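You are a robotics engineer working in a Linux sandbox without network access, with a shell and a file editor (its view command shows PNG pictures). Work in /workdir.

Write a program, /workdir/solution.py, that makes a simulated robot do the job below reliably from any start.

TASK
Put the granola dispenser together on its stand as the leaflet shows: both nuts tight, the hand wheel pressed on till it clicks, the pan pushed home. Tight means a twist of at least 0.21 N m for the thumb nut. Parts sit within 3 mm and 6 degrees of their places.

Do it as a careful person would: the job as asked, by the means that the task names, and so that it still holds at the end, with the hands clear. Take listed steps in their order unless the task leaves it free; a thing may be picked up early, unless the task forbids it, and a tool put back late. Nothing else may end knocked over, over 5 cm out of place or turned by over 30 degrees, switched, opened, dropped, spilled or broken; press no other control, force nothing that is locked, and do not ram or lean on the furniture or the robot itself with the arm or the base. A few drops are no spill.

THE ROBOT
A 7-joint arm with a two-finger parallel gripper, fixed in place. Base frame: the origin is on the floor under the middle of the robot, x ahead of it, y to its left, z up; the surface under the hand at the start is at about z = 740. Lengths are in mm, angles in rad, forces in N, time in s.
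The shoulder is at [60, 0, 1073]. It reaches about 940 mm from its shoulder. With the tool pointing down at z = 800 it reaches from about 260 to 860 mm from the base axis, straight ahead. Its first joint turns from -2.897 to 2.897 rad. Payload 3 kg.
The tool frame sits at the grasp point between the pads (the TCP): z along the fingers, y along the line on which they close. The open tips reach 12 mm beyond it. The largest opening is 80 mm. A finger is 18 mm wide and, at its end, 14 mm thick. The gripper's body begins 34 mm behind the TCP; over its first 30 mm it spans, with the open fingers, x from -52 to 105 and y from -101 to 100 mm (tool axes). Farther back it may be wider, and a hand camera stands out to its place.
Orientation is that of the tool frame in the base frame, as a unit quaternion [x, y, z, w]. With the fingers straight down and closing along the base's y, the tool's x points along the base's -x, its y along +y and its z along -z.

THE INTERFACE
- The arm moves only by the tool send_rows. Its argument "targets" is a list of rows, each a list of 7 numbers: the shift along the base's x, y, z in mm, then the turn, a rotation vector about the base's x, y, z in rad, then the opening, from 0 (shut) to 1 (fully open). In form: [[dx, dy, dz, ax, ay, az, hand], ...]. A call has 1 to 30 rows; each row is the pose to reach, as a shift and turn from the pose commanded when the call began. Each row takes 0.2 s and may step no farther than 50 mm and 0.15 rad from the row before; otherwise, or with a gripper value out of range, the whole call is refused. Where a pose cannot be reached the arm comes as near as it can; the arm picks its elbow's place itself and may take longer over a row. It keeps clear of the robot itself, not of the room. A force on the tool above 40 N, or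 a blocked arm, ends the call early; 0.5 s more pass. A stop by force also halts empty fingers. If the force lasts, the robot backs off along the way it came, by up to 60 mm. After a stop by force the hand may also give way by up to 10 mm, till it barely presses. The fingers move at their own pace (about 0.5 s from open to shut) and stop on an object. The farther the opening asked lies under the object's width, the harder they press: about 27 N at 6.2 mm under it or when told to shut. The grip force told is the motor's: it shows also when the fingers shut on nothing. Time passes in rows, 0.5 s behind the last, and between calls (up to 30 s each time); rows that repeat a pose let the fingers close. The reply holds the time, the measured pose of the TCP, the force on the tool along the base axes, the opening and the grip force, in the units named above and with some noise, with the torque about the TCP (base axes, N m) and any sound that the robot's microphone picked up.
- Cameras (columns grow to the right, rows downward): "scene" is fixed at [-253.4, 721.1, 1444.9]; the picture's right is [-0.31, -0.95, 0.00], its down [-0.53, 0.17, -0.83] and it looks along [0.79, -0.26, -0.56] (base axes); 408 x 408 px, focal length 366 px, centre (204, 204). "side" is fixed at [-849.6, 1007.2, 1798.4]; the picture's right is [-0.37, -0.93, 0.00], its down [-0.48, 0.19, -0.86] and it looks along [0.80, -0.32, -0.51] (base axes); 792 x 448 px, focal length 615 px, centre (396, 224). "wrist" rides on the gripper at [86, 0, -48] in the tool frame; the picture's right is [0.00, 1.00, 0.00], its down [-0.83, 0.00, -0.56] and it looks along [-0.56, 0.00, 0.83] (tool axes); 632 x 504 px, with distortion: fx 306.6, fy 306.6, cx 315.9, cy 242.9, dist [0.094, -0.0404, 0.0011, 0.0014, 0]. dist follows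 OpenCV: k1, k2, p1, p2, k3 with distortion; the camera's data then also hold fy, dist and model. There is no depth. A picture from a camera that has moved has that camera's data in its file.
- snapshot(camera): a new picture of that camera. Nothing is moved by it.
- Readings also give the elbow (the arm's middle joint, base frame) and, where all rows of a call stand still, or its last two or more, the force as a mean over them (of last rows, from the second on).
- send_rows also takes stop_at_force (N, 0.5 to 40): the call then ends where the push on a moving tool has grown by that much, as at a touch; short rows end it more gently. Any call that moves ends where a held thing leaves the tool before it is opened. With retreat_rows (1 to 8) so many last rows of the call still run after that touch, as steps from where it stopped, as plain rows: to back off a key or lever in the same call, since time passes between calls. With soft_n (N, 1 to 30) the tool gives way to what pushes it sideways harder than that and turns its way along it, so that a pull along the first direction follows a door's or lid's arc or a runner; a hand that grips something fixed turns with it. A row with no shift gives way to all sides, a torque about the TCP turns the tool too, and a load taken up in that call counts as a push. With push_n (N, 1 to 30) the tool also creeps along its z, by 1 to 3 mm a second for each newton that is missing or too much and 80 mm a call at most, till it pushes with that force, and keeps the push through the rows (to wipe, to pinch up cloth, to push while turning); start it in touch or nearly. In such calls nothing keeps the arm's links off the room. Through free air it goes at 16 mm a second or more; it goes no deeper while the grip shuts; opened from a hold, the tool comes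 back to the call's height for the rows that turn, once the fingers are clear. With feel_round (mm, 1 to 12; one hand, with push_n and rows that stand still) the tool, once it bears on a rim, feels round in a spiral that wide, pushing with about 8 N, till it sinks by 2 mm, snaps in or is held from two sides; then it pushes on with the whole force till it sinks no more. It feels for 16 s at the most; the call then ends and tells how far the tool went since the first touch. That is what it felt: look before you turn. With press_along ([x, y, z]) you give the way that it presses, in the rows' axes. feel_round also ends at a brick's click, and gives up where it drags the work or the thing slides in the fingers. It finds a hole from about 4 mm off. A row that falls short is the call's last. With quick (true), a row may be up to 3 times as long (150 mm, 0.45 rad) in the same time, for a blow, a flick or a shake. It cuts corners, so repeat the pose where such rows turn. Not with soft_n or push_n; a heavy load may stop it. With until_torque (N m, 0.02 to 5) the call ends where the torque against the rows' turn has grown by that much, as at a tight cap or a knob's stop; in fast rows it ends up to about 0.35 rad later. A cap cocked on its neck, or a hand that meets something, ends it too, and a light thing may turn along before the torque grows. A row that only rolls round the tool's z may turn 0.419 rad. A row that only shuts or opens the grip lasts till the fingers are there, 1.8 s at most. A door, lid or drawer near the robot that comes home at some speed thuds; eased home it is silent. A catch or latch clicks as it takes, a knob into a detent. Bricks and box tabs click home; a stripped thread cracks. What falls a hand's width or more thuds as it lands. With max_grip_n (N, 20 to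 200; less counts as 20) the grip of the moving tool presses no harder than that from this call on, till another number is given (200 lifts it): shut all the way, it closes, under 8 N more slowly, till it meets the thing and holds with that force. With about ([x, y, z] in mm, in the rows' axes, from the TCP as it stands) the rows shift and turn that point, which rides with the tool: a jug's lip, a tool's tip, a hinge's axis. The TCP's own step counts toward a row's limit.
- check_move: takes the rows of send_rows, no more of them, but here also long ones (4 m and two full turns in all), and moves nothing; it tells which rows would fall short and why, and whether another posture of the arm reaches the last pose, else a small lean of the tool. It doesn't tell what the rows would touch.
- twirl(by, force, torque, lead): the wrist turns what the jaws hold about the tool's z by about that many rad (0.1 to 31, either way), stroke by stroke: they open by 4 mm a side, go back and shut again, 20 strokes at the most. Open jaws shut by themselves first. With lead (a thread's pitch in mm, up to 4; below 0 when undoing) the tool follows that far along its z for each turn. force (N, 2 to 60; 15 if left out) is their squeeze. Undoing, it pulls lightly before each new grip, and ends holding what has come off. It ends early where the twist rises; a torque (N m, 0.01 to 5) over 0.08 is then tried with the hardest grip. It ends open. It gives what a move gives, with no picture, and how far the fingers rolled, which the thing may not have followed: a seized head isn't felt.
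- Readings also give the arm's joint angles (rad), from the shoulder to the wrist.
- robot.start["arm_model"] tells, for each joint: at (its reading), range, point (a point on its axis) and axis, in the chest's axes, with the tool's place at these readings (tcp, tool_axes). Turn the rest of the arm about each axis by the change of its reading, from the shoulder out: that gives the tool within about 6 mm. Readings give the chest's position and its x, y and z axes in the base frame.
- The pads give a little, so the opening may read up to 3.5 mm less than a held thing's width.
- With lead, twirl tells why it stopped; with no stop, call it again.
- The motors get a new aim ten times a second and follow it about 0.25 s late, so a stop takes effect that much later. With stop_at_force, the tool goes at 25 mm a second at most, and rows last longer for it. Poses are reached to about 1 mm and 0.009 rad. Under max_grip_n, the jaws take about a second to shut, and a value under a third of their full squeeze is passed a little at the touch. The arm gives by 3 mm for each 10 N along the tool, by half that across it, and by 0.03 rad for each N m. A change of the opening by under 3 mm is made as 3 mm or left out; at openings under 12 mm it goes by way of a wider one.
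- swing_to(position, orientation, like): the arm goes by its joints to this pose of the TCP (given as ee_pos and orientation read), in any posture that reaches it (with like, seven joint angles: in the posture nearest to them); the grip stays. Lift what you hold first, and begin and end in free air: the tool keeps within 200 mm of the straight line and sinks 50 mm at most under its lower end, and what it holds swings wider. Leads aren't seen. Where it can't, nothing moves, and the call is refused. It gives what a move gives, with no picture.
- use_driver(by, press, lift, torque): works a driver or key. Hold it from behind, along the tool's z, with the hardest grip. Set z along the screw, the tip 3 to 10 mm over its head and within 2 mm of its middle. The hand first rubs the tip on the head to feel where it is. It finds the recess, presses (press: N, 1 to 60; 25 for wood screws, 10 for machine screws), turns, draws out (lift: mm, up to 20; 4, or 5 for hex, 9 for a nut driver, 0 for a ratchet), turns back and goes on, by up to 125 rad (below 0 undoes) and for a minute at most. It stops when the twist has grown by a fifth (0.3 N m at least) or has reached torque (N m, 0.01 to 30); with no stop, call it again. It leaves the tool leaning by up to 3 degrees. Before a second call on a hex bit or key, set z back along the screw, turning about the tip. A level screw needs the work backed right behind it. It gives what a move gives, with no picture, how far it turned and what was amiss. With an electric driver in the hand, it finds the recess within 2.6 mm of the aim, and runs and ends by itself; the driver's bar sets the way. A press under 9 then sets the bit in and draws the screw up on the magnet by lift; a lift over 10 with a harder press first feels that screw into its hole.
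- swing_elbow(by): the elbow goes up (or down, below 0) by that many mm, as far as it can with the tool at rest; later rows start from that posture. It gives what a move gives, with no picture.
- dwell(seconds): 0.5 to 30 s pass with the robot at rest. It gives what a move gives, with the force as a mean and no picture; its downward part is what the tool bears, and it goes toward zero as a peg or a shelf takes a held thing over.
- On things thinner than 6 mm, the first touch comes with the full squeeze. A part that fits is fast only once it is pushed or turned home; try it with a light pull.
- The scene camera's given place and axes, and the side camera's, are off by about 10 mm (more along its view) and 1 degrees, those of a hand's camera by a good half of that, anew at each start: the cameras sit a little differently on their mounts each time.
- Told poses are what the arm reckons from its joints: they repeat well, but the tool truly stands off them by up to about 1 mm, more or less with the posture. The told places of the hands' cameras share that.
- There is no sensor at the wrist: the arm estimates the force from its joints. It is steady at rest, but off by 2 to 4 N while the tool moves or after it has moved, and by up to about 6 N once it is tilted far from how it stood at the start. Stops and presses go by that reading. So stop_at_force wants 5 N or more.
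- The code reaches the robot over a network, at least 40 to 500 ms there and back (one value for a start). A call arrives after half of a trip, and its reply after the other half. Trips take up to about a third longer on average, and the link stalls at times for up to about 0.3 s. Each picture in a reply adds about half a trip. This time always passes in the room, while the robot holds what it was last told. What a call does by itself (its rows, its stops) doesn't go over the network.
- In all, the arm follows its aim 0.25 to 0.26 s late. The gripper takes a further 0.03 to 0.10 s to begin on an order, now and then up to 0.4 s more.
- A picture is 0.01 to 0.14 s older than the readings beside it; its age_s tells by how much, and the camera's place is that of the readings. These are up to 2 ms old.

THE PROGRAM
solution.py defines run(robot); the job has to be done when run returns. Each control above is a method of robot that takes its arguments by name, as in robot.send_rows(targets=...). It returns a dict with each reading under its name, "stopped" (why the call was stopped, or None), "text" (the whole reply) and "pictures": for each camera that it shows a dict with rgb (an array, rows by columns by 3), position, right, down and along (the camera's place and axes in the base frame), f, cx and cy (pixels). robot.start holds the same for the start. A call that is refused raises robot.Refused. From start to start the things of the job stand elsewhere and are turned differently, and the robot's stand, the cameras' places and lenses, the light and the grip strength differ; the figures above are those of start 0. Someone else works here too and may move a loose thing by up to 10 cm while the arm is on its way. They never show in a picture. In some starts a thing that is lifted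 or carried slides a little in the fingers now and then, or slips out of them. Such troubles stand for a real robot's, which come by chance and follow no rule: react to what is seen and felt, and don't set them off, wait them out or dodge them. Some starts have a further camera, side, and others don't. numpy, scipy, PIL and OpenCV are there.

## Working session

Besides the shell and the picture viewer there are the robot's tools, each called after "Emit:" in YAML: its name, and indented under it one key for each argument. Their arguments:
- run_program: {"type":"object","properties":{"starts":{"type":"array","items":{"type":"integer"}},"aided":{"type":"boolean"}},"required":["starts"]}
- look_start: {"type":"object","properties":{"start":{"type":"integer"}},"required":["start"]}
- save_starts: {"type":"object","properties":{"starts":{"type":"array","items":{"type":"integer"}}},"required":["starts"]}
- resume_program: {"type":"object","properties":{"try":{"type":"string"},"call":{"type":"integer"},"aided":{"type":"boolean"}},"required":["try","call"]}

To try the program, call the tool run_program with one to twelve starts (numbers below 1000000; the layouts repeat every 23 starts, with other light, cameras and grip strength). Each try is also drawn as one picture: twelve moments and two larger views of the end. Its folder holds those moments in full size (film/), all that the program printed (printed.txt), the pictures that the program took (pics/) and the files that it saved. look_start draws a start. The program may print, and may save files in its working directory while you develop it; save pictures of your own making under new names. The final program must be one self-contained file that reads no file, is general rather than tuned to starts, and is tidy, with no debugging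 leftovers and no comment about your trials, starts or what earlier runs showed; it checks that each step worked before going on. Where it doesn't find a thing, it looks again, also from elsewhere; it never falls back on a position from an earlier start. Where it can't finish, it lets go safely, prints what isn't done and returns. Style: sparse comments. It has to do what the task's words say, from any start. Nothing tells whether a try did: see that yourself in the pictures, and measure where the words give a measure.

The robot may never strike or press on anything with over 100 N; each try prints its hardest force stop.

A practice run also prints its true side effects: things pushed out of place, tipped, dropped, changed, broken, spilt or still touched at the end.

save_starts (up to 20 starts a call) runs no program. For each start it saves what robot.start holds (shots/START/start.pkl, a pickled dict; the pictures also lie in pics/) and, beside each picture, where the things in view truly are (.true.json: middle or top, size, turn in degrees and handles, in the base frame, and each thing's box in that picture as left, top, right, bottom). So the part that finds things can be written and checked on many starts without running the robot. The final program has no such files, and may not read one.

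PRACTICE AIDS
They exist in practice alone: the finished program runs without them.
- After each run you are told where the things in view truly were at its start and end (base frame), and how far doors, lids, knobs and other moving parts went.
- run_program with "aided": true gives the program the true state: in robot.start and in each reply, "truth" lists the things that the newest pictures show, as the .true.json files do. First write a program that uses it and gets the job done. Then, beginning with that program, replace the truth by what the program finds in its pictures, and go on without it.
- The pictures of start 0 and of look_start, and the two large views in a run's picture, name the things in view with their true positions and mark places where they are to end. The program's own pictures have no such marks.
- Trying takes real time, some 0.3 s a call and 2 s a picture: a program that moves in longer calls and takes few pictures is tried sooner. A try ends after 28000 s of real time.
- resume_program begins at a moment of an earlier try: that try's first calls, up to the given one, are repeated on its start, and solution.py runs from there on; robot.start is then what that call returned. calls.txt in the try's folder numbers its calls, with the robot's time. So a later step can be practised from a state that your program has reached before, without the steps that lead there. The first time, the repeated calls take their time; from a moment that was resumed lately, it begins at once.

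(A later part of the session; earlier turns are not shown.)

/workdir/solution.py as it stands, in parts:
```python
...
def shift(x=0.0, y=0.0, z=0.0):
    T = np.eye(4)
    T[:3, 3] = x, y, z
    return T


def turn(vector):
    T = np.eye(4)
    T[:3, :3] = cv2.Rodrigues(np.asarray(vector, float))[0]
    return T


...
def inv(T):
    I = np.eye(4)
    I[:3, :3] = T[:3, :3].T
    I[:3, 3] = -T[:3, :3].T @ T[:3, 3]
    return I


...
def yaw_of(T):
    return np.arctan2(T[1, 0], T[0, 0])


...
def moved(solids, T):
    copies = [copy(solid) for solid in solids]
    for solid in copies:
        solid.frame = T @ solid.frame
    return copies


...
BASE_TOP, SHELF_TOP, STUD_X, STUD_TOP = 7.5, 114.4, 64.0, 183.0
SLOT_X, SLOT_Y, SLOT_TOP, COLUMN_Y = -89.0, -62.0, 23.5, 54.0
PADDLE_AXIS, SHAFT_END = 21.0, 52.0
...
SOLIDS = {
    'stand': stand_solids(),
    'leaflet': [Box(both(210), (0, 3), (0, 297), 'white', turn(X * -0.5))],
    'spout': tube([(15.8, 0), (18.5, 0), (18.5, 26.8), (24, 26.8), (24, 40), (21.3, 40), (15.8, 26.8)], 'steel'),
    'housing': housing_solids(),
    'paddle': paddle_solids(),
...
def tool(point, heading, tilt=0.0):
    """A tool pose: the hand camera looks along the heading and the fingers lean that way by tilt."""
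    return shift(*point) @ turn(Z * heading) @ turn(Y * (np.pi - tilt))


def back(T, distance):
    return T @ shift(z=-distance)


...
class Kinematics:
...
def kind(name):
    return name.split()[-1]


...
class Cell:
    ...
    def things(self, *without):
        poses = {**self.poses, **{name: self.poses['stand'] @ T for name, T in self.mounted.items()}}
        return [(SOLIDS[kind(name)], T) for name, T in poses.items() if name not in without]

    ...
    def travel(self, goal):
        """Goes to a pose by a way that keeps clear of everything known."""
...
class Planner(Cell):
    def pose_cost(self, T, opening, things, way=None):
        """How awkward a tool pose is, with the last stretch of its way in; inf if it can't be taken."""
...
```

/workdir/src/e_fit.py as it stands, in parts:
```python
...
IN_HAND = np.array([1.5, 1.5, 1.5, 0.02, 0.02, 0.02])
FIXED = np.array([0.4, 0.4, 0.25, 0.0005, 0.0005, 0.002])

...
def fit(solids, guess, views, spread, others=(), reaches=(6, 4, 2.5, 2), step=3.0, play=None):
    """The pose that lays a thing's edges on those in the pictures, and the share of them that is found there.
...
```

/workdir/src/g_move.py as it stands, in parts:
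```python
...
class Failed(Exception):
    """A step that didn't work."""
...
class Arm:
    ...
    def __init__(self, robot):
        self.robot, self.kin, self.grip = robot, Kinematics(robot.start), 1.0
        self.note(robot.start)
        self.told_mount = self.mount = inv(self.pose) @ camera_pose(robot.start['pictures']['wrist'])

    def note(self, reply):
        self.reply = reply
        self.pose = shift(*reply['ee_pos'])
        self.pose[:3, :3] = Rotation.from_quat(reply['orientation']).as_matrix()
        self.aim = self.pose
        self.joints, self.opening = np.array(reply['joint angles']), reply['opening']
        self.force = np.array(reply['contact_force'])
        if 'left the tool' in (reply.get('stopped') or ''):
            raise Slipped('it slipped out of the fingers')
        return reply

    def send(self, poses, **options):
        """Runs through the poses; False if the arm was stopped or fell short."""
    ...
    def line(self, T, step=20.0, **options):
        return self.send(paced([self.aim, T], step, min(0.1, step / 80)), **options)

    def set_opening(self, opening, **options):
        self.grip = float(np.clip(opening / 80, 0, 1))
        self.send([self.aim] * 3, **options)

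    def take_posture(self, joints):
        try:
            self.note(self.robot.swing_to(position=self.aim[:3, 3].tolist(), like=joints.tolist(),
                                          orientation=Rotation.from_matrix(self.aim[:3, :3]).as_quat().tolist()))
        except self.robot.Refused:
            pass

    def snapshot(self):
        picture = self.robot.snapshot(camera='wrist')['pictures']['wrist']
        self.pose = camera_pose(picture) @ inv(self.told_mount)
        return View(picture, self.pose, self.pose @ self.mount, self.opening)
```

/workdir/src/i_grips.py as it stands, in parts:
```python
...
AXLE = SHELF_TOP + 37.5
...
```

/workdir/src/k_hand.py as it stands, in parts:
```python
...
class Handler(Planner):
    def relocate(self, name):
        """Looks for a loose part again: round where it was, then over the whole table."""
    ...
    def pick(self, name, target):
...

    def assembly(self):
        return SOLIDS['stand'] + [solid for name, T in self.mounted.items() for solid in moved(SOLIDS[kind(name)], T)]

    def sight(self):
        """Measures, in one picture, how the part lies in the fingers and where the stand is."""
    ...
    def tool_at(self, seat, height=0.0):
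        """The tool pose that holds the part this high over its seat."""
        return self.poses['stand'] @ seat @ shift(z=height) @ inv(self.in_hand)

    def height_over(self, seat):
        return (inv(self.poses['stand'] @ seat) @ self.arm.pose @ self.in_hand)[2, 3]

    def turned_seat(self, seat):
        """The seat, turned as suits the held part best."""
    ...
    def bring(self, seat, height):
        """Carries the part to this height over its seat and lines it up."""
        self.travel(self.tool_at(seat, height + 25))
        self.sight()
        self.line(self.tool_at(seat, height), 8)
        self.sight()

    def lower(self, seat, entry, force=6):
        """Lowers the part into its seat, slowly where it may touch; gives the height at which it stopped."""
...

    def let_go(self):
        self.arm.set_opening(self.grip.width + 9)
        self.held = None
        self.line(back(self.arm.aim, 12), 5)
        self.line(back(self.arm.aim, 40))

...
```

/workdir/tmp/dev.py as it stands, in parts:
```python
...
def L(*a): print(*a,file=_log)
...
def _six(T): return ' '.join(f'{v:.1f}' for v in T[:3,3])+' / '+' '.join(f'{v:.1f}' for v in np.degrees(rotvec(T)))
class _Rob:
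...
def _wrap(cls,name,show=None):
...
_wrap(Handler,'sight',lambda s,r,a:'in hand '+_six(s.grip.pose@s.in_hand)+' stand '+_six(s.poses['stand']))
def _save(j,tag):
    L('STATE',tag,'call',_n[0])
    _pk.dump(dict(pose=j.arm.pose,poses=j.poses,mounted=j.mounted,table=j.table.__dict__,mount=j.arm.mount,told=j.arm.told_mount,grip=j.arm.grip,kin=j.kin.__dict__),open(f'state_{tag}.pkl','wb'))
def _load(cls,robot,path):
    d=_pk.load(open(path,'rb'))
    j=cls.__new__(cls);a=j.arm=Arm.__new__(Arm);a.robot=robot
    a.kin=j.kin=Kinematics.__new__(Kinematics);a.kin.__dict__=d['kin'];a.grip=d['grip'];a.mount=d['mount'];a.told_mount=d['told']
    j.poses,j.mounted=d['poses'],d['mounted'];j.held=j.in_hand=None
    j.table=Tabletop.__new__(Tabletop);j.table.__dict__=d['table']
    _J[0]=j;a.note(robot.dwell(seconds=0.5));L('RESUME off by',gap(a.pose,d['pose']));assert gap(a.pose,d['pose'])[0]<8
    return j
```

Emit:
run_program:
  starts: [0]

```text
start 0: the program ran to its end; ended at 889 s after 415 calls; force stops 0; side effects: none; picture: runs/013_start0/film.png
truly, at the start (base frame, mm): steel spout middle [435.0, 398.0, 760.0], turned -26.0 degrees; wheel housing middle [292.0, 566.0, 762.0], turned -76.0 degrees; housing cover middle [421.0, 612.0, 760.0], turned -34.0 degrees; paddle wheel middle [531.0, 539.0, 761.0], turned -32.0 degrees; sealing collar middle [629.0, 232.0, 751.0], turned -15.0 degrees; clear hopper middle [782.0, 279.0, 799.0], turned -37.0 degrees; hopper lid middle [887.0, 162.0, 756.0], turned -46.0 degrees; spill pan middle [474.0, 717.0, 748.0], turned 51.0 degrees; granola name tag middle [610.0, 590.0, 764.0], turned -32.0 degrees; thumb nut middle [703.0, 83.0, 747.0], turned -28.0 degrees; thumb nut middle [766.0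, 72.0, 747.0], turned -66.0 degrees; black hand wheel middle [635.0, 108.0, 753.0], turned -43.0 degrees
truly, at the end (base frame, mm): steel spout middle [640.0, 399.0, 847.0], turned -71.0 degrees; wheel housing middle [640.0, 399.0, 877.0], turned -45.0 degrees; housing cover middle [640.0, 399.0, 919.0], turned -45.0 degrees; paddle wheel middle [634.0, 392.0, 892.0], turned -46.0 degrees; sealing collar middle [629.0, 232.0, 751.0], turned -15.0 degrees; clear hopper middle [782.0, 279.0, 799.0], turned -37.0 degrees; hopper lid middle [887.0, 162.0, 756.0], turned -46.0 degrees; spill pan middle [474.0, 717.0, 748.0], turned 51.0 degrees; granola name tag middle [610.0, 590.0, 764.0], turned -32.0 degrees; thumb nut middle [685.0, 354.0, 915.0], turned 140.0 degrees; thumb nut middle [595.0, 445.0, 915.0], turned 179.0 degrees; black hand wheel middle [606.0, 365.0, 892.0], turned -46.0 degrees; draining block middle [782.0, 279.0, 751.0], turned -37.0 degrees; card block middle [610.0, 590.0, 747.0], turned -32.0 degrees
```

```bash
cd /workdir; d=$(ls -d runs/* | tail -1); echo $d; grep -E "STATE|lower ->|heard|RAISED|calib|grasp ->|Error|draw|sight ->" $d/log.txt | cut -c1-200; sed -n '/STATE cover/,/STATE leftnut/p' $d/log.txt | grep -E "until_t|nut h|dwell|^\[" | cut -c1-200
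```

```text
runs/013_start0
calibrate [0.87 0.9  0.88 0.76 0.86 0.9  0.76] 639.2 399.1 740.0 / 0.1 0.0 -45.0 mount -3.6 -1.8 3.7 / 0.4 -0.3 0.3
STATE survey call 16
grasp -> (True, 't0/a0 w48')
sight -> in hand 0.4 0.1 0.1 / 0.3 0.1 0.0 stand 639.3 399.1 739.8 / 0.0 0.0 -45.1
sight -> in hand 0.2 0.0 0.2 / 0.2 0.1 0.0 stand 639.5 398.9 740.1 / 0.1 0.0 -45.0
lower -> (np.float64(-0.9594624460283754), '-0.2 0.1 -1.0 / -0.1 -0.3 0.2')
STATE spout call 34
grasp -> (True, 't0/a0 w58')
sight -> in hand -0.3 0.0 0.7 / -0.2 0.3 -0.2 stand 639.9 398.9 740.2 / 0.0 -0.0 -45.0
sight -> in hand -0.2 0.2 0.6 / 0.0 0.2 -0.2 stand 639.8 399.0 740.2 / 0.0 -0.1 -45.0
lower -> (np.float64(0.6208812141250384), '0.2 0.7 0.6 / 0.0 0.1 -0.1')
STATE housing call 53
grasp -> (True, 't0/a0 w47.4')
sight -> in hand 0.1 -0.2 -4.9 / -0.2 -1.6 -0.3 stand 639.9 398.6 740.1 / 0.1 -0.0 -45.0
sight -> in hand 0.1 -0.1 -4.9 / 0.0 -1.6 -0.0 stand 639.7 398.7 740.3 / 0.1 -0.0 -44.9
lower -> (np.float64(0.0005289976508535688), '-0.1 0.7 0.0 / -0.1 0.2 0.1')
STATE paddle call 72
grasp -> (True, 't0/a0 w58')
sight -> in hand 0.3 -0.2 -0.2 / -0.3 0.4 0.2 stand 639.7 399.0 740.5 / 0.1 -0.0 -44.9
sight -> in hand 0.3 -0.3 -0.2 / -0.3 0.4 0.2 stand 639.9 399.0 740.7 / 0.1 0.0 -44.9
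lower -> (np.float64(0.3286837677983172), '-1.1 0.4 0.3 / 0.0 0.1 -0.2')
STATE cover call 90
grasp -> (True, 't0/a0 w28')
  #100 send_30  t204 p[498.4, 240.6, 972.7] F[-0.5, 0.7, 0.6] T[-0.02, -0.05, 0.08] o0.0 g20.6 heard: thud stopped in row 29: the held thing left the tool
grasp -> (True, 't0/a0 w28')
sight -> in hand -0.9 -0.1 -0.1 / 0.2 -0.0 0.0 stand 639.7 398.9 741.1 / 0.1 -0.0 -45.1
sight -> in hand -1.0 -0.1 -0.1 / 0.1 0.1 0.0 stand 639.8 398.8 741.1 / 0.1 -0.0 -45.1
lower -> (np.float64(8.461226030872002), '-0.2 -0.7 8.5 / 0.1 0.4 -0.1')
STATE leftnut call 229
grasp -> (True, 't0/a0 w28')
sight -> in hand -0.5 -0.1 0.5 / 0.1 -0.1 0.0 stand 639.3 399.2 740.8 / 0.1 -0.0 -45.3
sight -> in hand -0.3 -0.1 0.4 / -0.1 -0.0 0.0 stand 639.2 399.2 740.8 / 0.1 0.0 -45.3
lower -> (np.float64(8.47306022841641), '-0.8 -1.0 8.5 / -0.2 0.2 -0.1')
STATE rightnut call 392
grasp -> (True, 't-40/a0 w36.6')
sight -> in hand -0.9 -0.0 1.3 / -0.3 0.1 -0.0 stand 639.5 398.7 739.8 / 0.1 0.0 -45.4
sight -> in hand -0.9 -0.1 1.5 / -0.6 0.3 -0.0 stand 639.2 397.8 740.2 / 0.1 0.0 -44.8
  #408 send_17 {'stop_at_force': 6} t877 p[603.9, 361.0, 891.3] F[-2.8, -2.2, -0.6] T[0.15, 0.27, 0.02] o36.2 g26.7 heard: snap stopped in row 17: FORCE
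lower -> (np.float64(-1.7641565870391425), '-0.1 -0.7 -1.8 / -0.2 -0.1 -0.2')
sight -> in hand -0.8 -0.3 1.4 / -1.0 0.1 0.0 stand 639.2 397.9 740.2 / 0.1 0.1 -44.6
sight -> in hand -0.7 -0.5 1.7 / -1.7 -0.5 0.0 stand 639.1 397.7 740.3 / 0.1 0.1 -44.5
STATE wheel call 415
[inf, np.float64(1.0616566071135738)]
[inf, np.float64(1.0616566071135738)]
  #122 send_13 {'until_torque': 0.25} t245 p[594.4, 445.2, 931.5] F[5.8, 9.4, -1.4] T[0.01, 0.09, -0.06] o27.2 g17.0 
nut h 7.518882030311488
  #128 send_13 {'until_torque': 0.25} t255 p[594.5, 445.5, 930.1] F[-1.6, 3.2, -1.4] T[0.15, -0.13, 0.07] o28.2 g16.6 
  #132 send_13 {'until_torque': 0.25} t265 p[594.4, 445.2, 930.8] F[-0.8, 5.9, -0.6] T[0.04, -0.09, -0.03] o28.5 g16.4 
  #136 send_13 {'until_torque': 0.25} t275 p[594.5, 445.9, 928.6] F[0.5, 4.6, -1.0] T[-0.03, 0.11, 0.19] o27.2 g16.2 
  #140 send_13 {'until_torque': 0.25} t285 p[594.4, 445.3, 929.4] F[0.4, 3.7, -0.4] T[0.11, 0.14, -0.01] o27.8 g15.9 
nut h 6.271013411346416
  #146 send_13 {'until_torque': 0.25} t296 p[594.5, 444.8, 929.5] F[0.3, 4.9, 0.0] T[-0.06, 0.0, 0.0] o28.5 g16.4 
  #150 send_13 {'until_torque': 0.25} t307 p[594.4, 443.7, 929.1] F[-0.5, 4.1, -0.5] T[-0.01, 0.05, 0.01] o28.2 g14.9 
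  #154 send_13 {'until_torque': 0.25} t317 p[594.2, 444.6, 928.2] F[1.2, 2.4, -1.6] T[-0.07, -0.02, -0.06] o27.2 g16.7 
  #158 send_13 {'until_torque': 0.25} t326 p[594.2, 444.8, 928.2] F[0.6, 3.4, -0.5] T[0.13, -0.04, 0.02] o28.2 g16.0 
nut h 5.112235281323933
  #164 send_13 {'until_torque': 0.25} t338 p[594.5, 445.1, 927.9] F[-0.4, 0.1, -0.2] T[0.13, 0.06, 0.09] o28.5 g16.2 stopped in row 10: the torque grew by the amount asked
  #168 send_13 {'until_torque': 0.25} t348 p[594.4, 445.4, 927.7] F[-0.5, 5.6, -0.3] T[0.03, -0.21, 0.17] o28.5 g15.7 
  #172 send_13 {'until_torque': 0.25} t358 p[594.2, 442.9, 927.5] F[-0.4, -0.6, 0.1] T[0.16, 0.02, 0.13] o27.2 g16.3 
  #176 send_13 {'until_torque': 0.25} t368 p[594.5, 444.8, 927.0] F[-2.2, 3.7, -0.8] T[0.0, -0.04, -0.12] o27.8 g15.8 
nut h 3.4867596395978353
  #182 send_13 {'until_torque': 0.25} t379 p[594.5, 444.8, 926.9] F[0.5, 4.3, -0.2] T[0.1, -0.06, 0.01] o28.5 g16.0 
  #186 send_13 {'until_torque': 0.25} t389 p[594.4, 443.8, 926.3] F[-1.1, 2.9, -0.6] T[-0.03, -0.17, -0.05] o28.2 g15.2 
  #190 send_13 {'until_torque': 0.25} t399 p[594.2, 444.7, 926.0] F[1.1, 3.7, 0.1] T[0.0, -0.16, -0.02] o27.2 g15.6 
  #194 send_13 {'until_torque': 0.25} t410 p[594.6, 444.8, 924.9] F[-0.6, 4.3, -0.9] T[0.07, -0.02, 0.12] o28.2 g15.5 
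nut h 3.0027909150348933
  #200 send_13 {'until_torque': 0.25} t420 p[594.5, 445.0, 926.2] F[-0.3, 7.7, -0.5] T[-0.09, -0.08, 0.02] o28.5 g15.3 
  #204 send_13 {'until_torque': 0.25} t432 p[594.6, 444.9, 925.4] F[2.0, 0.7, -0.3] T[-0.03, 0.24, -0.02] o27.2 g14.7 
  #208 send_13 {'until_torque': 0.25} t441 p[594.4, 444.6, 925.4] F[0.8, 5.7, -1.1] T[-0.2, -0.05, 0.04] o27.8 g15.8 
  #212 send_13 {'until_torque': 0.25} t453 p[594.4, 445.3, 925.1] F[1.6, 3.9, -0.7] T[0.13, -0.01, 0.01] o28.5 g15.9 
nut h 0.5635929639234973
  #218 send_13 {'until_torque': 0.25} t464 p[594.4, 445.0, 923.3] F[0.0, 3.8, -0.9] T[-0.1, -0.04, 0.14] o28.2 g16.2 
  #222 send_13 {'until_torque': 0.25} t473 p[593.9, 445.3, 923.7] F[-2.4, 0.3, 0.4] T[0.16, -0.18, 0.0] o27.2 g17.9 stopped in row 6: the torque grew by the amount asked
  #223 dwell {'seconds': 1} t475 p[593.9, 445.3, 923.6] F[-1.1, 1.4, -0.8] T[-0.14, -0.07, -0.03] o27.2 g18.2 
nut h 0.7663870672362236
```

```bash
cd /workdir; d=runs/013_start0; sed -n '/STATE leftnut/,/STATE rightnut/p' $d/log.txt | grep -E "until_t|nut h|dwell|^\[" | cut -c1-150 | tail -12;  sed -n '/STATE leftnut/,/STATE rightnut/p' $d/log.txt | tail -36 | cut -c1-400; sed -n '/STATE rightnut/,$p' $d/log.txt | tail -26 | cut -c1-200; sed -n '/#100 /,/#106 /p' $d/log.txt | cut -c1-200; cat $d/printed.txt
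```

```text
  #354 send_13 {'until_torque': 0.25} t763 p[685.1, 357.2, 925.4] F[6.0, 9.8, 0.0] T[0.17, -0.2, 0.02] o27.2 g15.8 
  #358 send_13 {'until_torque': 0.25} t774 p[685.1, 356.6, 925.1] F[7.1, 9.6, -0.8] T[0.14, -0.15, -0.05] o27.2 g13.4 
nut h 2.3873148885336377
  #364 send_13 {'until_torque': 0.25} t785 p[684.7, 353.1, 925.2] F[1.1, 3.5, -1.2] T[-0.02, -0.11, 0.08] o27.2 g15.5 
  #368 send_13 {'until_torque': 0.25} t795 p[684.8, 353.6, 924.9] F[3.3, 6.4, -0.4] T[-0.22, 0.0, 0.13] o27.2 g16.7 
  #372 send_13 {'until_torque': 0.25} t806 p[684.9, 354.1, 923.9] F[3.7, 5.1, -1.6] T[-0.02, -0.06, 0.05] o27.2 g16.2 
  #376 send_13 {'until_torque': 0.25} t815 p[684.8, 354.0, 924.2] F[2.5, 5.1, -0.7] T[-0.25, -0.25, 0.14] o27.2 g15.8 
nut h 0.9620448949063984
  #382 send_13 {'until_torque': 0.25} t824 p[683.6, 355.0, 923.7] F[-0.5, 2.3, -0.8] T[-0.19, -0.15, 0.1] o28.2 g16.8 stopped in row 3: the torque gre
  #383 dwell {'seconds': 1} t826 p[683.6, 355.0, 923.7] F[0.8, 2.2, -0.8] T[-0.2, -0.17, 0.11] o28.2 g17.2 
nut h 0.9508077228781531
nut h 1.1323252275913092
stroke 28 True -0.87 1.42
  #377 send_3  t817 p[684.8, 354.0, 924.1] F[-1.4, 1.4, -0.9] T[-0.14, -0.13, 0.12] o36.2 g0.2 
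  #378 send_13  t820 p[683.8, 353.2, 923.5] F[-0.4, 0.9, -1.0] T[-0.01, -0.02, -0.05] o36.2 g0.0 
    fit46 nut q0.75 d -0.0 -0.9 -0.0 / 0.1 -0.0 -0.0
nut h 0.9620448949063984
  #380 send_1  t821 p[683.7, 353.5, 923.8] F[-0.3, 1.1, -0.4] T[-0.02, -0.01, -0.05] o36.2 g0.0 
  #381 send_3  t823 p[683.5, 354.6, 923.7] F[-1.6, 3.4, -0.3] T[0.05, 0.03, 0.07] o28.2 g16.1 
  #382 send_13 {'until_torque': 0.25} t824 p[683.6, 355.0, 923.7] F[-0.5, 2.3, -0.8] T[-0.19, -0.15, 0.1] o28.2 g16.8 stopped in row 3: the torque grew by the amount asked
stroke 29 False 0.62 0.92
  #383 dwell {'seconds': 1} t826 p[683.6, 355.0, 923.7] F[0.8, 2.2, -0.8] T[-0.2, -0.17, 0.11] o28.2 g17.2 
  #384 send_3 {'max_grip_n': 200} t827 p[683.6, 355.0, 923.7] F[-1.3, 1.4, -0.9] T[-0.05, -0.2, 0.08] o36.2 g0.1 
    fit47 nut q0.74 d -0.3 -0.8 -0.0 / 0.1 -0.1 0.0
nut h 0.9508077228781531
  #386 send_9  t830 p[683.9, 353.0, 923.7] F[-0.6, 0.5, -1.4] T[0.08, -0.06, -0.01] o36.2 g0.1 
  #387 twirl {'by': 1.0, 'force': 15, 'torque': 0.3, 'lead': 1.25} t837 p[685.4, 353.4, 923.6] F[0.3, -1.2, 0.2] T[-0.05, -0.13, 0.19] o43.8 g0.1 fingers rolled: 0.995 strokes: 1
time: 837.1
ee_pos: [685.4, 353.4, 923.6]
orientation: [-0.625, 0.78, 0.001, 0.0]
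contact_force: [0.3, -1.2, 0.2]
mean force: [0.11, -0.59, -0.01]
wrist_torque: [-0.05, -0.13, 0.19]
opening: 43.8
finger_force: 0.1
joint angles: [0.323, 0.693, 0.248, 1.459, -0.185, 1.014, -0.738]
elbow: [303.0, 103.2, 1264.7]
chest position: [-0.1, 0.2, 1073.0]
chest axes: [[1.0, 0.0, 0.0], [0.0, 1.0, 0.0001], [0.0, -0.0001, 1.0]]
fingers rolled: 0.995
strokes: 1
  #388 send_3  t838 p[684.8, 354.2, 923.3] F[-0.7, 1.8, -0.6] T[-0.17, -0.1, 0.07] o35.8 g0.0 
    fit48 nut q0.86 d -0.5 -0.1 0.2 / 0.0 -0.0 -0.0
nut h 1.1323252275913092
  #390 send_3  t840 p[684.9, 354.2, 923.3] F[-1.1, 2.1, -0.7] T[-0.19, -0.13, 0.07] o35.8 g0.1 
  #391 send_3  t841 p[684.8, 354.2, 934.9] F[-1.3, 0.4, -2.5] T[-0.03, -0.1, 0.04] o35.8 g0.1 
  #392 send_4  t842 p[685.3, 354.1, 975.4] F[-1.1, 1.6, -1.2] T[-0.12, 0.0, 0.0] o35.8 g0.1 
STATE rightnut call 392
sight -> in hand -0.9 -0.0 1.3 / -0.3 0.1 -0.0 stand 639.5 398.7 739.8 / 0.1 0.0 -45.4
  #405 send_4  t870 p[584.8, 343.4, 890.9] F[-3.2, -0.8, 1.0] T[0.08, 0.15, -0.19] o36.2 g27.3 
sight
    fit52 wheel q0.55 d -0.1 -0.1 0.2 / -0.3 0.2 -0.0
    fit53 asm q0.63 d 0.4 -0.8 0.4 / 0.0 0.0 0.6
sight -> in hand -0.9 -0.1 1.5 / -0.6 0.3 -0.0 stand 639.2 397.8 740.2 / 0.1 0.0 -44.8
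lower 16
  #407 send_2  t873 p[589.5, 346.1, 891.5] F[-3.7, -0.4, -0.2] T[0.11, 0.22, -0.19] o36.2 g26.6 
  #408 send_17 {'stop_at_force': 6} t877 p[603.9, 361.0, 891.3] F[-2.8, -2.2, -0.6] T[0.15, 0.27, 0.02] o36.2 g26.7 heard: snap stopped in row 17: FORCE
lower -> (np.float64(-1.7641565870391425), '-0.1 -0.7 -1.8 / -0.2 -0.1 -0.2')
sight
    fit54 wheel q0.63 d 0.1 -0.2 -0.1 / -0.4 -0.2 -0.0
    fit55 asm q0.64 d 0.0 0.1 0.0 / -0.0 -0.0 0.2
sight -> in hand -0.8 -0.3 1.4 / -1.0 0.1 0.0 stand 639.2 397.9 740.2 / 0.1 0.1 -44.6
  #410 send_10 {'stop_at_force': 30} t882 p[605.0, 361.4, 891.6] F[-6.9, -3.1, -0.5] T[0.16, 0.11, -0.28] o35.8 g27.0 stopped in row 10: FORCE
pressed -2.722933236957889
  #411 send_2  t883 p[603.5, 360.8, 892.8] F[-1.9, -0.3, -0.8] T[0.25, 0.19, -0.14] o35.8 g27.2 
sight
    fit56 wheel q0.63 d 0.2 -0.2 0.3 / -0.7 -0.6 -0.0
    fit57 asm q0.57 d 0.1 -0.2 0.1 / -0.0 -0.0 0.1
sight -> in hand -0.7 -0.5 1.7 / -1.7 -0.5 0.0 stand 639.1 397.7 740.3 / 0.1 0.1 -44.5
0.4 -35.3 152.3 / 89.4 -0.8 -0.7
  #413 send_3  t886 p[603.6, 360.7, 892.8] F[-2.0, -0.3, -0.1] T[0.27, 0.18, -0.14] o46.1 g0.1 
  #414 send_3  t887 p[602.1, 348.5, 892.7] F[-1.7, 0.2, -0.7] T[0.25, 0.16, -0.02] o46.1 g0.1 
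  #415 send_5  t889 p[599.3, 308.9, 892.3] F[-2.6, -0.3, -0.7] T[0.12, 0.11, -0.07] o46.1 g0.3 
STATE wheel call 415
  #100 send_30  t204 p[498.4, 240.6, 972.7] F[-0.5, 0.7, 0.6] T[-0.02, -0.05, 0.08] o0.0 g20.6 heard: thud stopped in row 29: the held thing left the tool
relocate left nut
  #101 send_17  t208 p[427.6, 209.2, 1050.8] F[-0.5, 0.7, -1.8] T[-0.14, 0.16, -0.03] o0.0 g21.6 
    seek nut 0.80 501.8 229.5 740.0 / -0.0 0.0 0.0
pick left nut
grasp left nut left nut
  #103 send_3  t210 p[427.7, 209.2, 1050.6] F[-0.3, 0.8, -1.7] T[-0.14, 0.17, -0.03] o44.2 g0.1 
  #104 send_9  t212 p[501.9, 229.5, 815.3] F[-1.8, 1.2, -0.1] T[-0.13, -0.31, 0.12] o44.2 g0.0 
    fit22 nut q0.76 d 1.2 0.1 0.2 / 0.0 -0.0 -0.0
  #106 send_3  t214 p[502.6, 229.7, 811.0] F[-0.7, 0.7, 0.1] T[-0.01, -0.18, 0.06] o44.2 g0.1 
```

View /workdir/runs/013_start0/film.png

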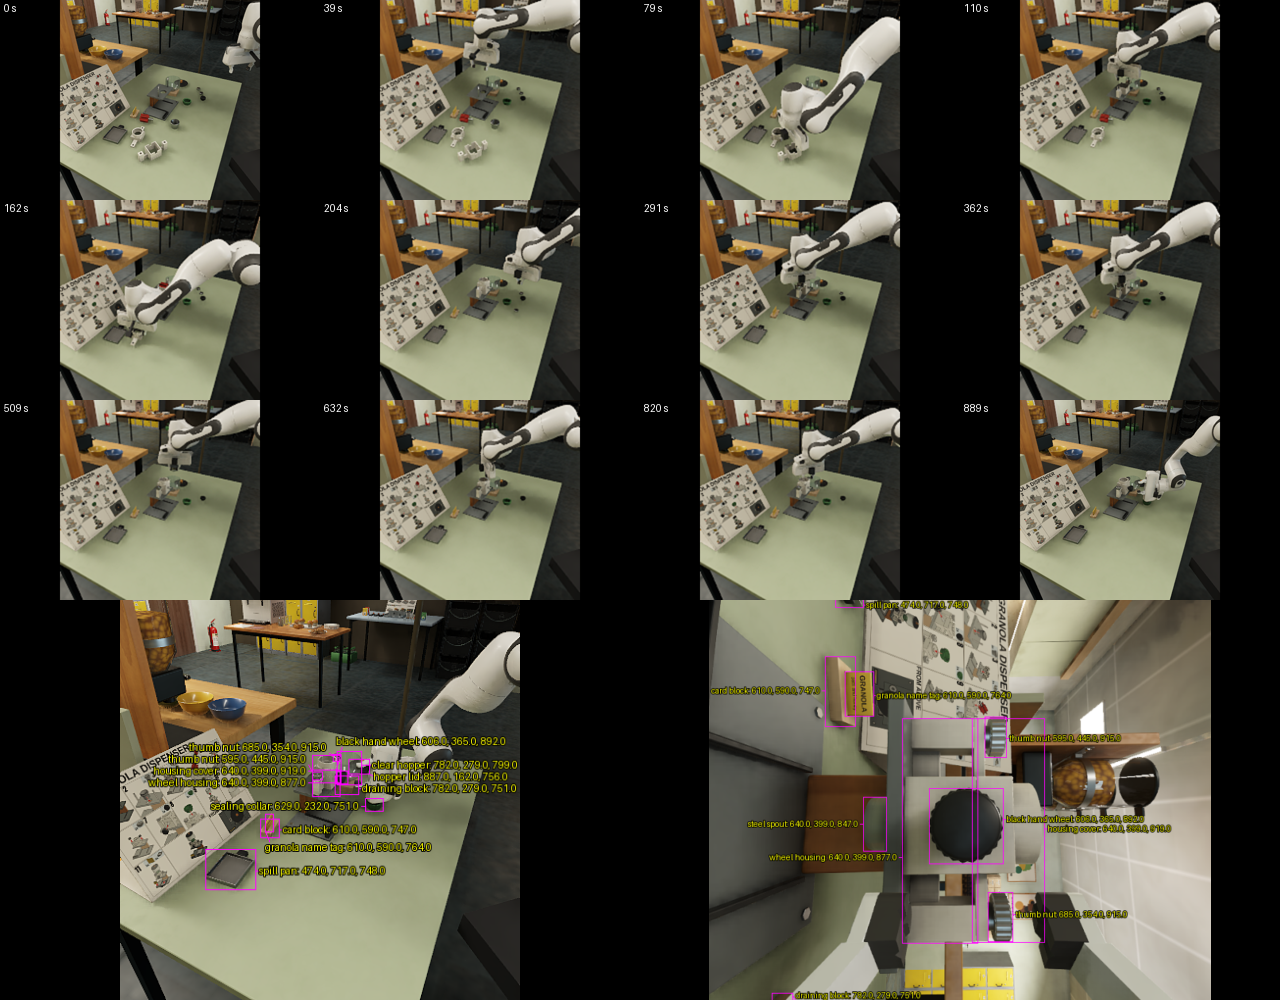

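```bash
cd /workdir; python3 - <<'E'
p='src/i_grips.py';s=open(p).read()
a=s.index("AXLE = ")
s=s[:a]+'''AXLE = 152.0
SEATS = {
    'spout': shift(z=87.3), 'housing': shift(z=115), 'paddle': shift(z=AXLE - PADDLE_AXIS),
    'cover': shift(z=159), 'left nut': shift(-STUD_X, 0, 167.2), 'right nut': shift(STUD_X, 0, 167.2),
    'wheel': shift(0, -35, AXLE) @ turn(X * np.pi / 2), 'collar': shift(z=185.2), 'hopper': shift(z=185.6),
    'lid': shift(z=289.8), 'pan': shift(0, 4, BASE_TOP), 'tag': shift(SLOT_X, SLOT_Y, BASE_TOP),
}

# How far from its seat a part begins to go in.
ENTRY = {'spout': 27, 'housing': 68, 'paddle': 28, 'cover': 24, 'nut': 16, 'wheel': 17, 'collar': 14, 'hopper': 23,
         'lid': 8, 'pan': 6.5, 'tag': 16}
'''
open(p,'w').write(s)
p='src/g_move.py';s=open(p).read()
s=s.replace("self.robot, self.kin, self.grip = robot, Kinematics(robot.start), 1.0","self.robot, self.kin, self.grip, self.clicked = robot, Kinematics(robot.start), 1.0, False")
s=s.replace("""        if 'left the tool' in""","""        self.clicked |= 'snap' in reply['text'] or 'click' in reply['text']
        if 'left the tool' in""")
s=s.replace('''    def take_posture(''','''    def roll(self, opening, start, angle, **options):
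        """Sets the opening, goes to the start and turns about the tool's z."""
        self.grip = opening / 80
        steps = np.linspace(0, angle, int(abs(angle) / 0.37) + 2)
        return self.send([self.aim] + [start @ turn(Z * a) for a in steps], **options)

    def take_posture(''')
open(p,'w').write(s)
p='src/k_hand.py';s=open(p).read()
a=s.index("    def let_go(self)")
s=s[:a]+'''    def press(self, seat, force):
        """Pushes the part on into its seat, then eases off."""
        heights = np.arange(self.height_over(seat) - 0.5, -12, -0.8)
        self.arm.send([self.tool_at(seat, h) for h in heights], stop_at_force=force)
        height = self.height_over(seat)
        self.arm.line(self.tool_at(seat, height + 0.8), 2)
        return height

    def insert(self, seat, enough):
        """Takes the held part into its seat till it stands no higher than is enough; gives that height."""
        entry = ENTRY[kind(self.held)]
        self.bring(seat, entry + 8)
        for _ in range(5):
            height = self.lower(seat, entry)
            if height < enough:
                return height
            self.line(self.tool_at(seat, entry + 6), 6)
            self.sight()
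        raise Failed('it does not go in')

    def let_go(self):
        self.arm.set_opening(self.grip.width + 9)
        self.held = None
        self.line(back(self.arm.aim, 12), 5)
        self.line(back(self.arm.aim, 40))

    def measure(self, name, spread=SEATED):
        """Where a mounted part is seen on the stand, and the share of its edges found."""
        view, seat, solids = self.arm.snapshot(), self.mounted[name], SOLIDS[kind(name)]
        rest = self.assembly(name)
        stand, share = fit(rest, self.poses['stand'], [view], FIXED, [(solids, self.poses['stand'] @ seat)],
                           (5, 3, 2), 2.0)
        stand = stand if share > 0.4 else self.poses['stand']
        pose, share = fit(solids, stand @ seat, [view], spread, [(rest, stand)], (10, 6, 4, 3, 2), 1.5)
        return inv(stand) @ pose, share
'''
s=s.replace('''    def assembly(self):
        return SOLIDS['stand'] + [solid for name, T in self.mounted.items() for solid in moved(SOLIDS[kind(name)], T)]
''','''    def assembly(self, without=None):
        return sum((moved(SOLIDS[kind(name)], T) for name, T in self.mounted.items() if name != without),
                   SOLIDS['stand'])
''')
open(p,'w').write(s)
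p='src/e_fit.py';s=open(p).read()
s=s.replace("FIXED = np","SEATED = np.array([1, 1, 1, 0.02, 0.02, 0.02])\nFIXED = np")
open(p,'w').write(s)
p='tmp/dev.py';s=open(p).read()
s=s.replace("a.robot=robot\n","a.robot=robot;a.clicked=False\n")
s=s.replace("def _save(","""_wrap(Handler,'measure',lambda s,r,a:(round(r[1],2),_six(inv(s.mounted[a[0]])@r[0])))
_wrap(Handler,'press',lambda s,r,a:r)
def _save(""")
open(p,'w').write(s)
E
cat > src/l_job.py <<'E'


# ---------------------------------------------------------------- the steps of the leaflet

PITCH, SWEEP, NUT_GAP, TIGHT = 1.25, 0.85, 36, 0.32
ON_STUD = np.array([0.3, 0.3, 3, 0.002, 0.002, 0.002])


class Job(Handler):
    def put(self, name, seat=None, enough=2.0, force=0):
        seat = SEATS[name] if seat is None else seat
        self.pick(name, self.poses['stand'] @ seat)
        seat = self.turned_seat(seat)
        self.insert(seat, enough)
        if force:
            self.press(seat, force)
        self.mounted[name] = seat
        self.let_go()
        self.measure(name)

    def screw_on(self, name):
        arm = self.arm
        self.pick(name, self.poses['stand'] @ SEATS[name])
        seat = min((SEATS[name] @ turn(Z * a) for a in (0, np.pi)), key=lambda T: max(
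            self.pose_cost(self.tool_at(T @ turn(Z * a)), NUT_GAP, self.things()) for a in (-SWEEP, 0, SWEEP)))
        height = self.insert(seat @ turn(Z * SWEEP), 11)
        self.mounted[name], self.held, self.in_hand = seat, None, inv(self.grip.pose)

        def go_back(angle):
            now = yaw_of(inv(self.poses['stand'] @ seat) @ arm.pose @ self.in_hand)
            arm.roll(NUT_GAP, self.tool_at(seat @ turn(Z * now), height), now - angle)

        while height > 1.3:
            arm.roll(0, arm.aim, 2 * SWEEP, until_torque=0.6)
            height -= PITCH * SWEEP / np.pi
            go_back(SWEEP)
        self.mounted[name] = seat @ shift(z=height)
        self.measure(name, ON_STUD)
        self.mounted[name] = seat
        for _ in range(12):
            go_back(0.75)
            reply = arm.note(arm.robot.twirl(by=1.5, force=20, torque=TIGHT, lead=PITCH))
            height = max(0, height - PITCH * 0.75 / np.pi)
            if reply['stopped'] or reply['fingers rolled'] < 1.4:
                break
        L(reply['text'], list(reply))
        go_back(0)
        self.measure(name, ON_STUD)
        if name == 'right nut':
            for torque in (0.32, 0.5, 1.0):
                go_back(0.75)
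                L(arm.note(arm.robot.twirl(by=1.5, force=20, torque=torque, lead=PITCH))['text'][-300:])
            go_back(0)
        self.let_go()

    def slide_in(self, name):
        arm, home = self.arm, SEATS[name]
        self.put(name, shift(y=-40) @ home)
        stand = self.poses['stand']

        def behind(short):
            return stand @ tool((0, -78.8 - short, 25), np.pi / 2, 0.44)

        self.travel(back(behind(52), 30))
        arm.set_opening(0)
        self.line(behind(52), 8)
        arm.line(behind(-6), 2.5, stop_at_force=10)
        L('pan', _six(inv(stand) @ arm.pose))
        arm.line(behind(-10), 1, stop_at_force=25)
        L('pan', _six(inv(stand) @ arm.pose))
        self.mounted[name] = home
        self.line(behind(10), 4)
        self.line(back(arm.aim, 40))
        arm.set_opening(80)
        self.measure(name)
E
cat > tmp/run1.py <<'E'

def attempt(j,name,f,*a,**k):
    for _ in range(4):
        try: f(name,*a,**k);_save(j,name.replace(' ',''));return
        except Slipped:
            j.poses[name]=j.arm.pose@j.in_hand;j.held=None;j.relocate(name)
def run(robot):
    j=_load(Job,_Rob(robot),'/workdir/runs/013_start0/state_cover.pkl')
    for n in j.mounted: j.mounted[n][2,3]=SEATS[n][2,3]
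    try:
        for n in ('left nut','right nut'): attempt(j,n,j.screw_on)
        attempt(j,'wheel',j.put,enough=12,force=28)
        attempt(j,'collar',j.put,enough=10,force=12)
        attempt(j,'hopper',j.put,enough=10,force=8)
        attempt(j,'lid',j.put,enough=5)
        attempt(j,'pan',j.slide_in)
        attempt(j,'tag',j.put,enough=4)
    except Exception: L(_tb.format_exc());print('failed')
E
sed -i "s/reply\['fingers rolled'\] < 1.4/float(reply['text'].split('fingers rolled:')[1].split()[0]) < 1.4/" src/l_job.py
cat src/[a-z]_*.py tmp/dev.py tmp/run1.py > solution.py; python3 -c "import ast;ast.parse(open('solution.py').read())"
```

```text
(no output)
```

Emit:
resume_program:
  try: "013_start0"
  call: 90

```text
start 0: the program ran to its end; ended at 549 s after 152 calls; force stops 0; side effects: granola nut1 is still touched; picture: runs/014_start0/film.png
truly, at the start (base frame, mm): steel spout middle [435.0, 398.0, 760.0], turned -26.0 degrees; wheel housing middle [292.0, 566.0, 762.0], turned -76.0 degrees; housing cover middle [421.0, 612.0, 760.0], turned -34.0 degrees; paddle wheel middle [531.0, 539.0, 761.0], turned -32.0 degrees; sealing collar middle [629.0, 232.0, 751.0], turned -15.0 degrees; clear hopper middle [782.0, 279.0, 799.0], turned -37.0 degrees; hopper lid middle [887.0, 162.0, 756.0], turned -46.0 degrees; spill pan middle [474.0, 717.0, 748.0], turned 51.0 degrees; granola name tag middle [610.0, 590.0, 764.0], turned -32.0 degrees; thumb nut middle [703.0, 83.0, 747.0], turned -28.0 degrees; thumb nut middle [766.0, 72.0, 747.0], turned -66.0 degrees; black hand wheel middle [635.0, 108.0, 753.0], turned -43.0 degrees
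truly, at the end (base frame, mm): steel spout middle [640.0, 399.0, 847.0], turned -71.0 degrees; wheel housing middle [640.0, 399.0, 877.0], turned -45.0 degrees; housing cover middle [640.0, 399.0, 919.0], turned -45.0 degrees; paddle wheel middle [634.0, 392.0, 892.0], turned -45.0 degrees; sealing collar middle [629.0, 232.0, 751.0], turned -15.0 degrees; clear hopper middle [782.0, 279.0, 799.0], turned -37.0 degrees; hopper lid middle [887.0, 162.0, 756.0], turned -46.0 degrees; spill pan middle [474.0, 717.0, 748.0], turned 51.0 degrees; granola name tag middle [610.0, 590.0, 764.0], turned -32.0 degrees; thumb nut middle [683.0, 353.0, 936.0], turned 154.0 degrees; thumb nut middle [595.0, 445.0, 915.0], turned 172.0 degrees; black hand wheel middle [635.0, 108.0, 753.0], turned -43.0 degrees; draining block middle [782.0, 279.0, 751.0], turned -37.0 degrees; card block middle [610.0, 590.0, 747.0], turned -32.0 degrees
failed
```

```bash
cd /workdir; d=$(ls -d runs/* | tail -1); echo $d; grep -E "RESUME|STATE|lower ->|heard|RAISED|calib|grasp ->|Error|draw|sight ->|measure ->|press ->|twirl|^pan|stopped: " $d/log.txt | cut -c1-300; tail -5 $d/log.txt | cut -c1-200
```

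```text
runs/014_start0
RESUME off by (np.float64(0.37416573867746405), np.float64(0.0))
grasp -> (True, 't0/a0 w28')
  #11 send_30  t205 p[496.9, 243.2, 973.2] F[-0.1, 1.7, -1.7] T[-0.01, 0.06, 0.09] o0.0 g21.1 heard: thud stopped in row 29: the held thing left the tool
grasp -> (True, 't0/a0 w28')
sight -> in hand -0.7 -0.1 0.7 / 0.2 0.2 0.0 stand 639.6 398.7 740.4 / 0.1 0.0 -45.1
sight -> in hand -0.8 -0.1 0.7 / 0.2 0.2 0.0 stand 639.6 398.8 740.2 / 0.1 0.0 -45.1
lower -> (np.float64(16.93588499706955), '0.7 -1.3 16.9 / 0.4 0.1 0.1')
sight -> in hand -0.8 -0.1 0.7 / 0.2 0.3 0.0 stand 639.8 398.8 740.7 / 0.1 0.0 -45.1
lower -> (np.float64(16.602057328369074), '0.2 0.9 16.6 / 0.4 0.2 -0.4')
sight -> in hand -0.8 -0.1 0.8 / 0.2 0.3 0.0 stand 639.6 398.8 740.2 / 0.1 0.0 -45.2
lower -> (np.float64(12.067726501271178), '-0.5 -0.8 12.1 / -0.2 0.4 0.1')
sight -> in hand -1.7 -0.0 0.6 / 0.6 4.4 0.0 stand 639.7 398.9 740.6 / 0.1 0.0 -45.1
lower -> (np.float64(7.350245845470864), '0.1 -0.9 7.4 / 0.1 0.3 -0.2')
measure -> (np.float64(0.83), '0.0 -0.7 0.3 / 0.0 -0.0 0.0')
  #84 twirl {'by': 1.5, 'force': 20, 'torque': 0.32, 'lead': 1.25} t346 p[594.9, 444.7, 924.4] F[0.4, 1.0, -1.2] T[0.03, 0.14, -0.01] o42.2 g0.1 fingers rolled: 1.501 strokes: 2
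  #86 twirl {'by': 1.5, 'force': 20, 'torque': 0.32, 'lead': 1.25} t355 p[594.8, 445.1, 925.4] F[0.1, 1.4, -0.5] T[0.0, 0.1, 0.03] o44.5 g0.0 fingers rolled: 1.501 strokes: 2
  #88 twirl {'by': 1.5, 'force': 20, 'torque': 0.32, 'lead': 1.25} t364 p[594.3, 445.1, 923.9] F[-0.3, 1.4, -0.9] T[-0.17, 0.04, 0.03] o44.2 g0.0 fingers rolled: 1.501 strokes: 2
  #90 twirl {'by': 1.5, 'force': 20, 'torque': 0.32, 'lead': 1.25} t373 p[594.4, 444.3, 923.4] F[-0.4, 1.6, -1.5] T[-0.13, 0.0, 0.14] o43.2 g0.0 fingers rolled: 1.501 strokes: 2
  #92 twirl {'by': 1.5, 'force': 20, 'torque': 0.32, 'lead': 1.25} t382 p[594.3, 445.1, 923.9] F[0.1, 0.7, -0.2] T[-0.09, 0.06, 0.16] o44.5 g0.0 fingers rolled: 1.501 strokes: 2
  #94 twirl {'by': 1.5, 'force': 20, 'torque': 0.32, 'lead': 1.25} t392 p[594.5, 444.0, 923.3] F[0.8, 1.5, -0.9] T[-0.09, 0.13, 0.04] o43.5 g0.1 fingers rolled: 1.501 strokes: 2
  #96 twirl {'by': 1.5, 'force': 20, 'torque': 0.32, 'lead': 1.25} t411 p[594.9, 445.1, 923.5] F[-0.6, -0.3, 0.0] T[0.15, -0.02, 0.02] o43.2 g0.0 fingers rolled: 1.501 strokes: 3
  #98 twirl {'by': 1.5, 'force': 20, 'torque': 0.32, 'lead': 1.25} t421 p[594.4, 444.1, 923.4] F[0.1, 1.1, 0.1] T[0.01, 0.04, 0.06] o43.2 g0.0 fingers rolled: 1.501 strokes: 2
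  #100 twirl {'by': 1.5, 'force': 20, 'torque': 0.32, 'lead': 1.25} t439 p[594.5, 445.0, 924.0] F[-0.3, 1.0, -0.5] T[-0.1, -0.05, 0.11] o42.9 g0.0 fingers rolled: 1.501 strokes: 3
  #102 twirl {'by': 1.5, 'force': 20, 'torque': 0.32, 'lead': 1.25} t457 p[594.0, 445.0, 924.3] F[-0.6, 1.2, -0.4] T[0.05, -0.08, 0.02] o42.9 g0.1 fingers rolled: 1.501 strokes: 3
  #104 twirl {'by': 1.5, 'force': 20, 'torque': 0.32, 'lead': 1.25} t474 p[594.5, 444.9, 923.4] F[0.2, 1.0, -0.2] T[-0.08, -0.01, 0.1] o43.2 g0.1 fingers rolled: 1.501 strokes: 3
  #106 twirl {'by': 1.5, 'force': 20, 'torque': 0.32, 'lead': 1.25} t485 p[594.5, 444.1, 923.6] F[-0.1, 0.3, -1.1] T[0.14, 0.11, 0.01] o42.9 g0.1 fingers rolled: 1.501 strokes: 2
measure -> (np.float64(0.81), '-0.1 -0.2 -0.1 / 0.0 -0.0 -0.0')
STATE leftnut call 111
grasp -> (True, 't0/a0 w28')
sight -> in hand -0.4 -0.1 0.7 / 0.0 -0.0 0.0 stand 639.4 399.0 740.1 / 0.1 0.1 -45.3
sight -> in hand -0.3 -0.1 0.7 / -0.1 0.0 0.0 stand 639.3 399.4 740.3 / 0.1 0.0 -45.4
lower -> (np.float64(16.71780441917972), '-0.1 -0.2 16.7 / 0.2 -0.2 -0.5')
sight -> in hand -0.3 -0.2 0.7 / -0.1 0.2 0.0 stand 639.3 399.4 740.0 / 0.1 0.1 -45.4
lower -> (np.float64(17.166074536595104), '0.1 0.1 17.2 / -0.4 0.4 0.1')
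sight -> in hand -0.3 -0.2 0.7 / -0.1 0.2 0.0 stand 639.6 399.2 740.9 / 0.2 0.0 -45.4
lower -> (np.float64(16.39662000815141), '-0.3 0.6 16.4 / -0.0 0.2 0.0')
sight -> in hand -0.3 -0.2 0.7 / -0.1 0.2 0.0 stand 639.8 399.5 740.7 / 0.2 0.0 -45.4
lower -> (np.float64(16.300768685021723), '0.4 -0.0 16.3 / 0.0 0.1 0.0')
sight -> in hand -0.3 -0.1 0.8 / -0.1 0.2 0.0 stand 639.7 399.4 740.2 / 0.3 0.0 -45.4
lower -> (np.float64(16.681109689728178), '-0.7 -0.1 16.7 / 0.1 0.1 0.0')
sight -> in hand -0.3 -0.2 0.8 / -0.1 0.4 0.0 stand 639.5 399.7 740.2 / 0.3 0.0 -45.4
    height = self.insert(seat @ turn(Z * SWEEP), 11)
  File "solution.py", line 1362, in insert
    raise Failed('it does not go in')
<run_path>.Failed: it does not go in
```

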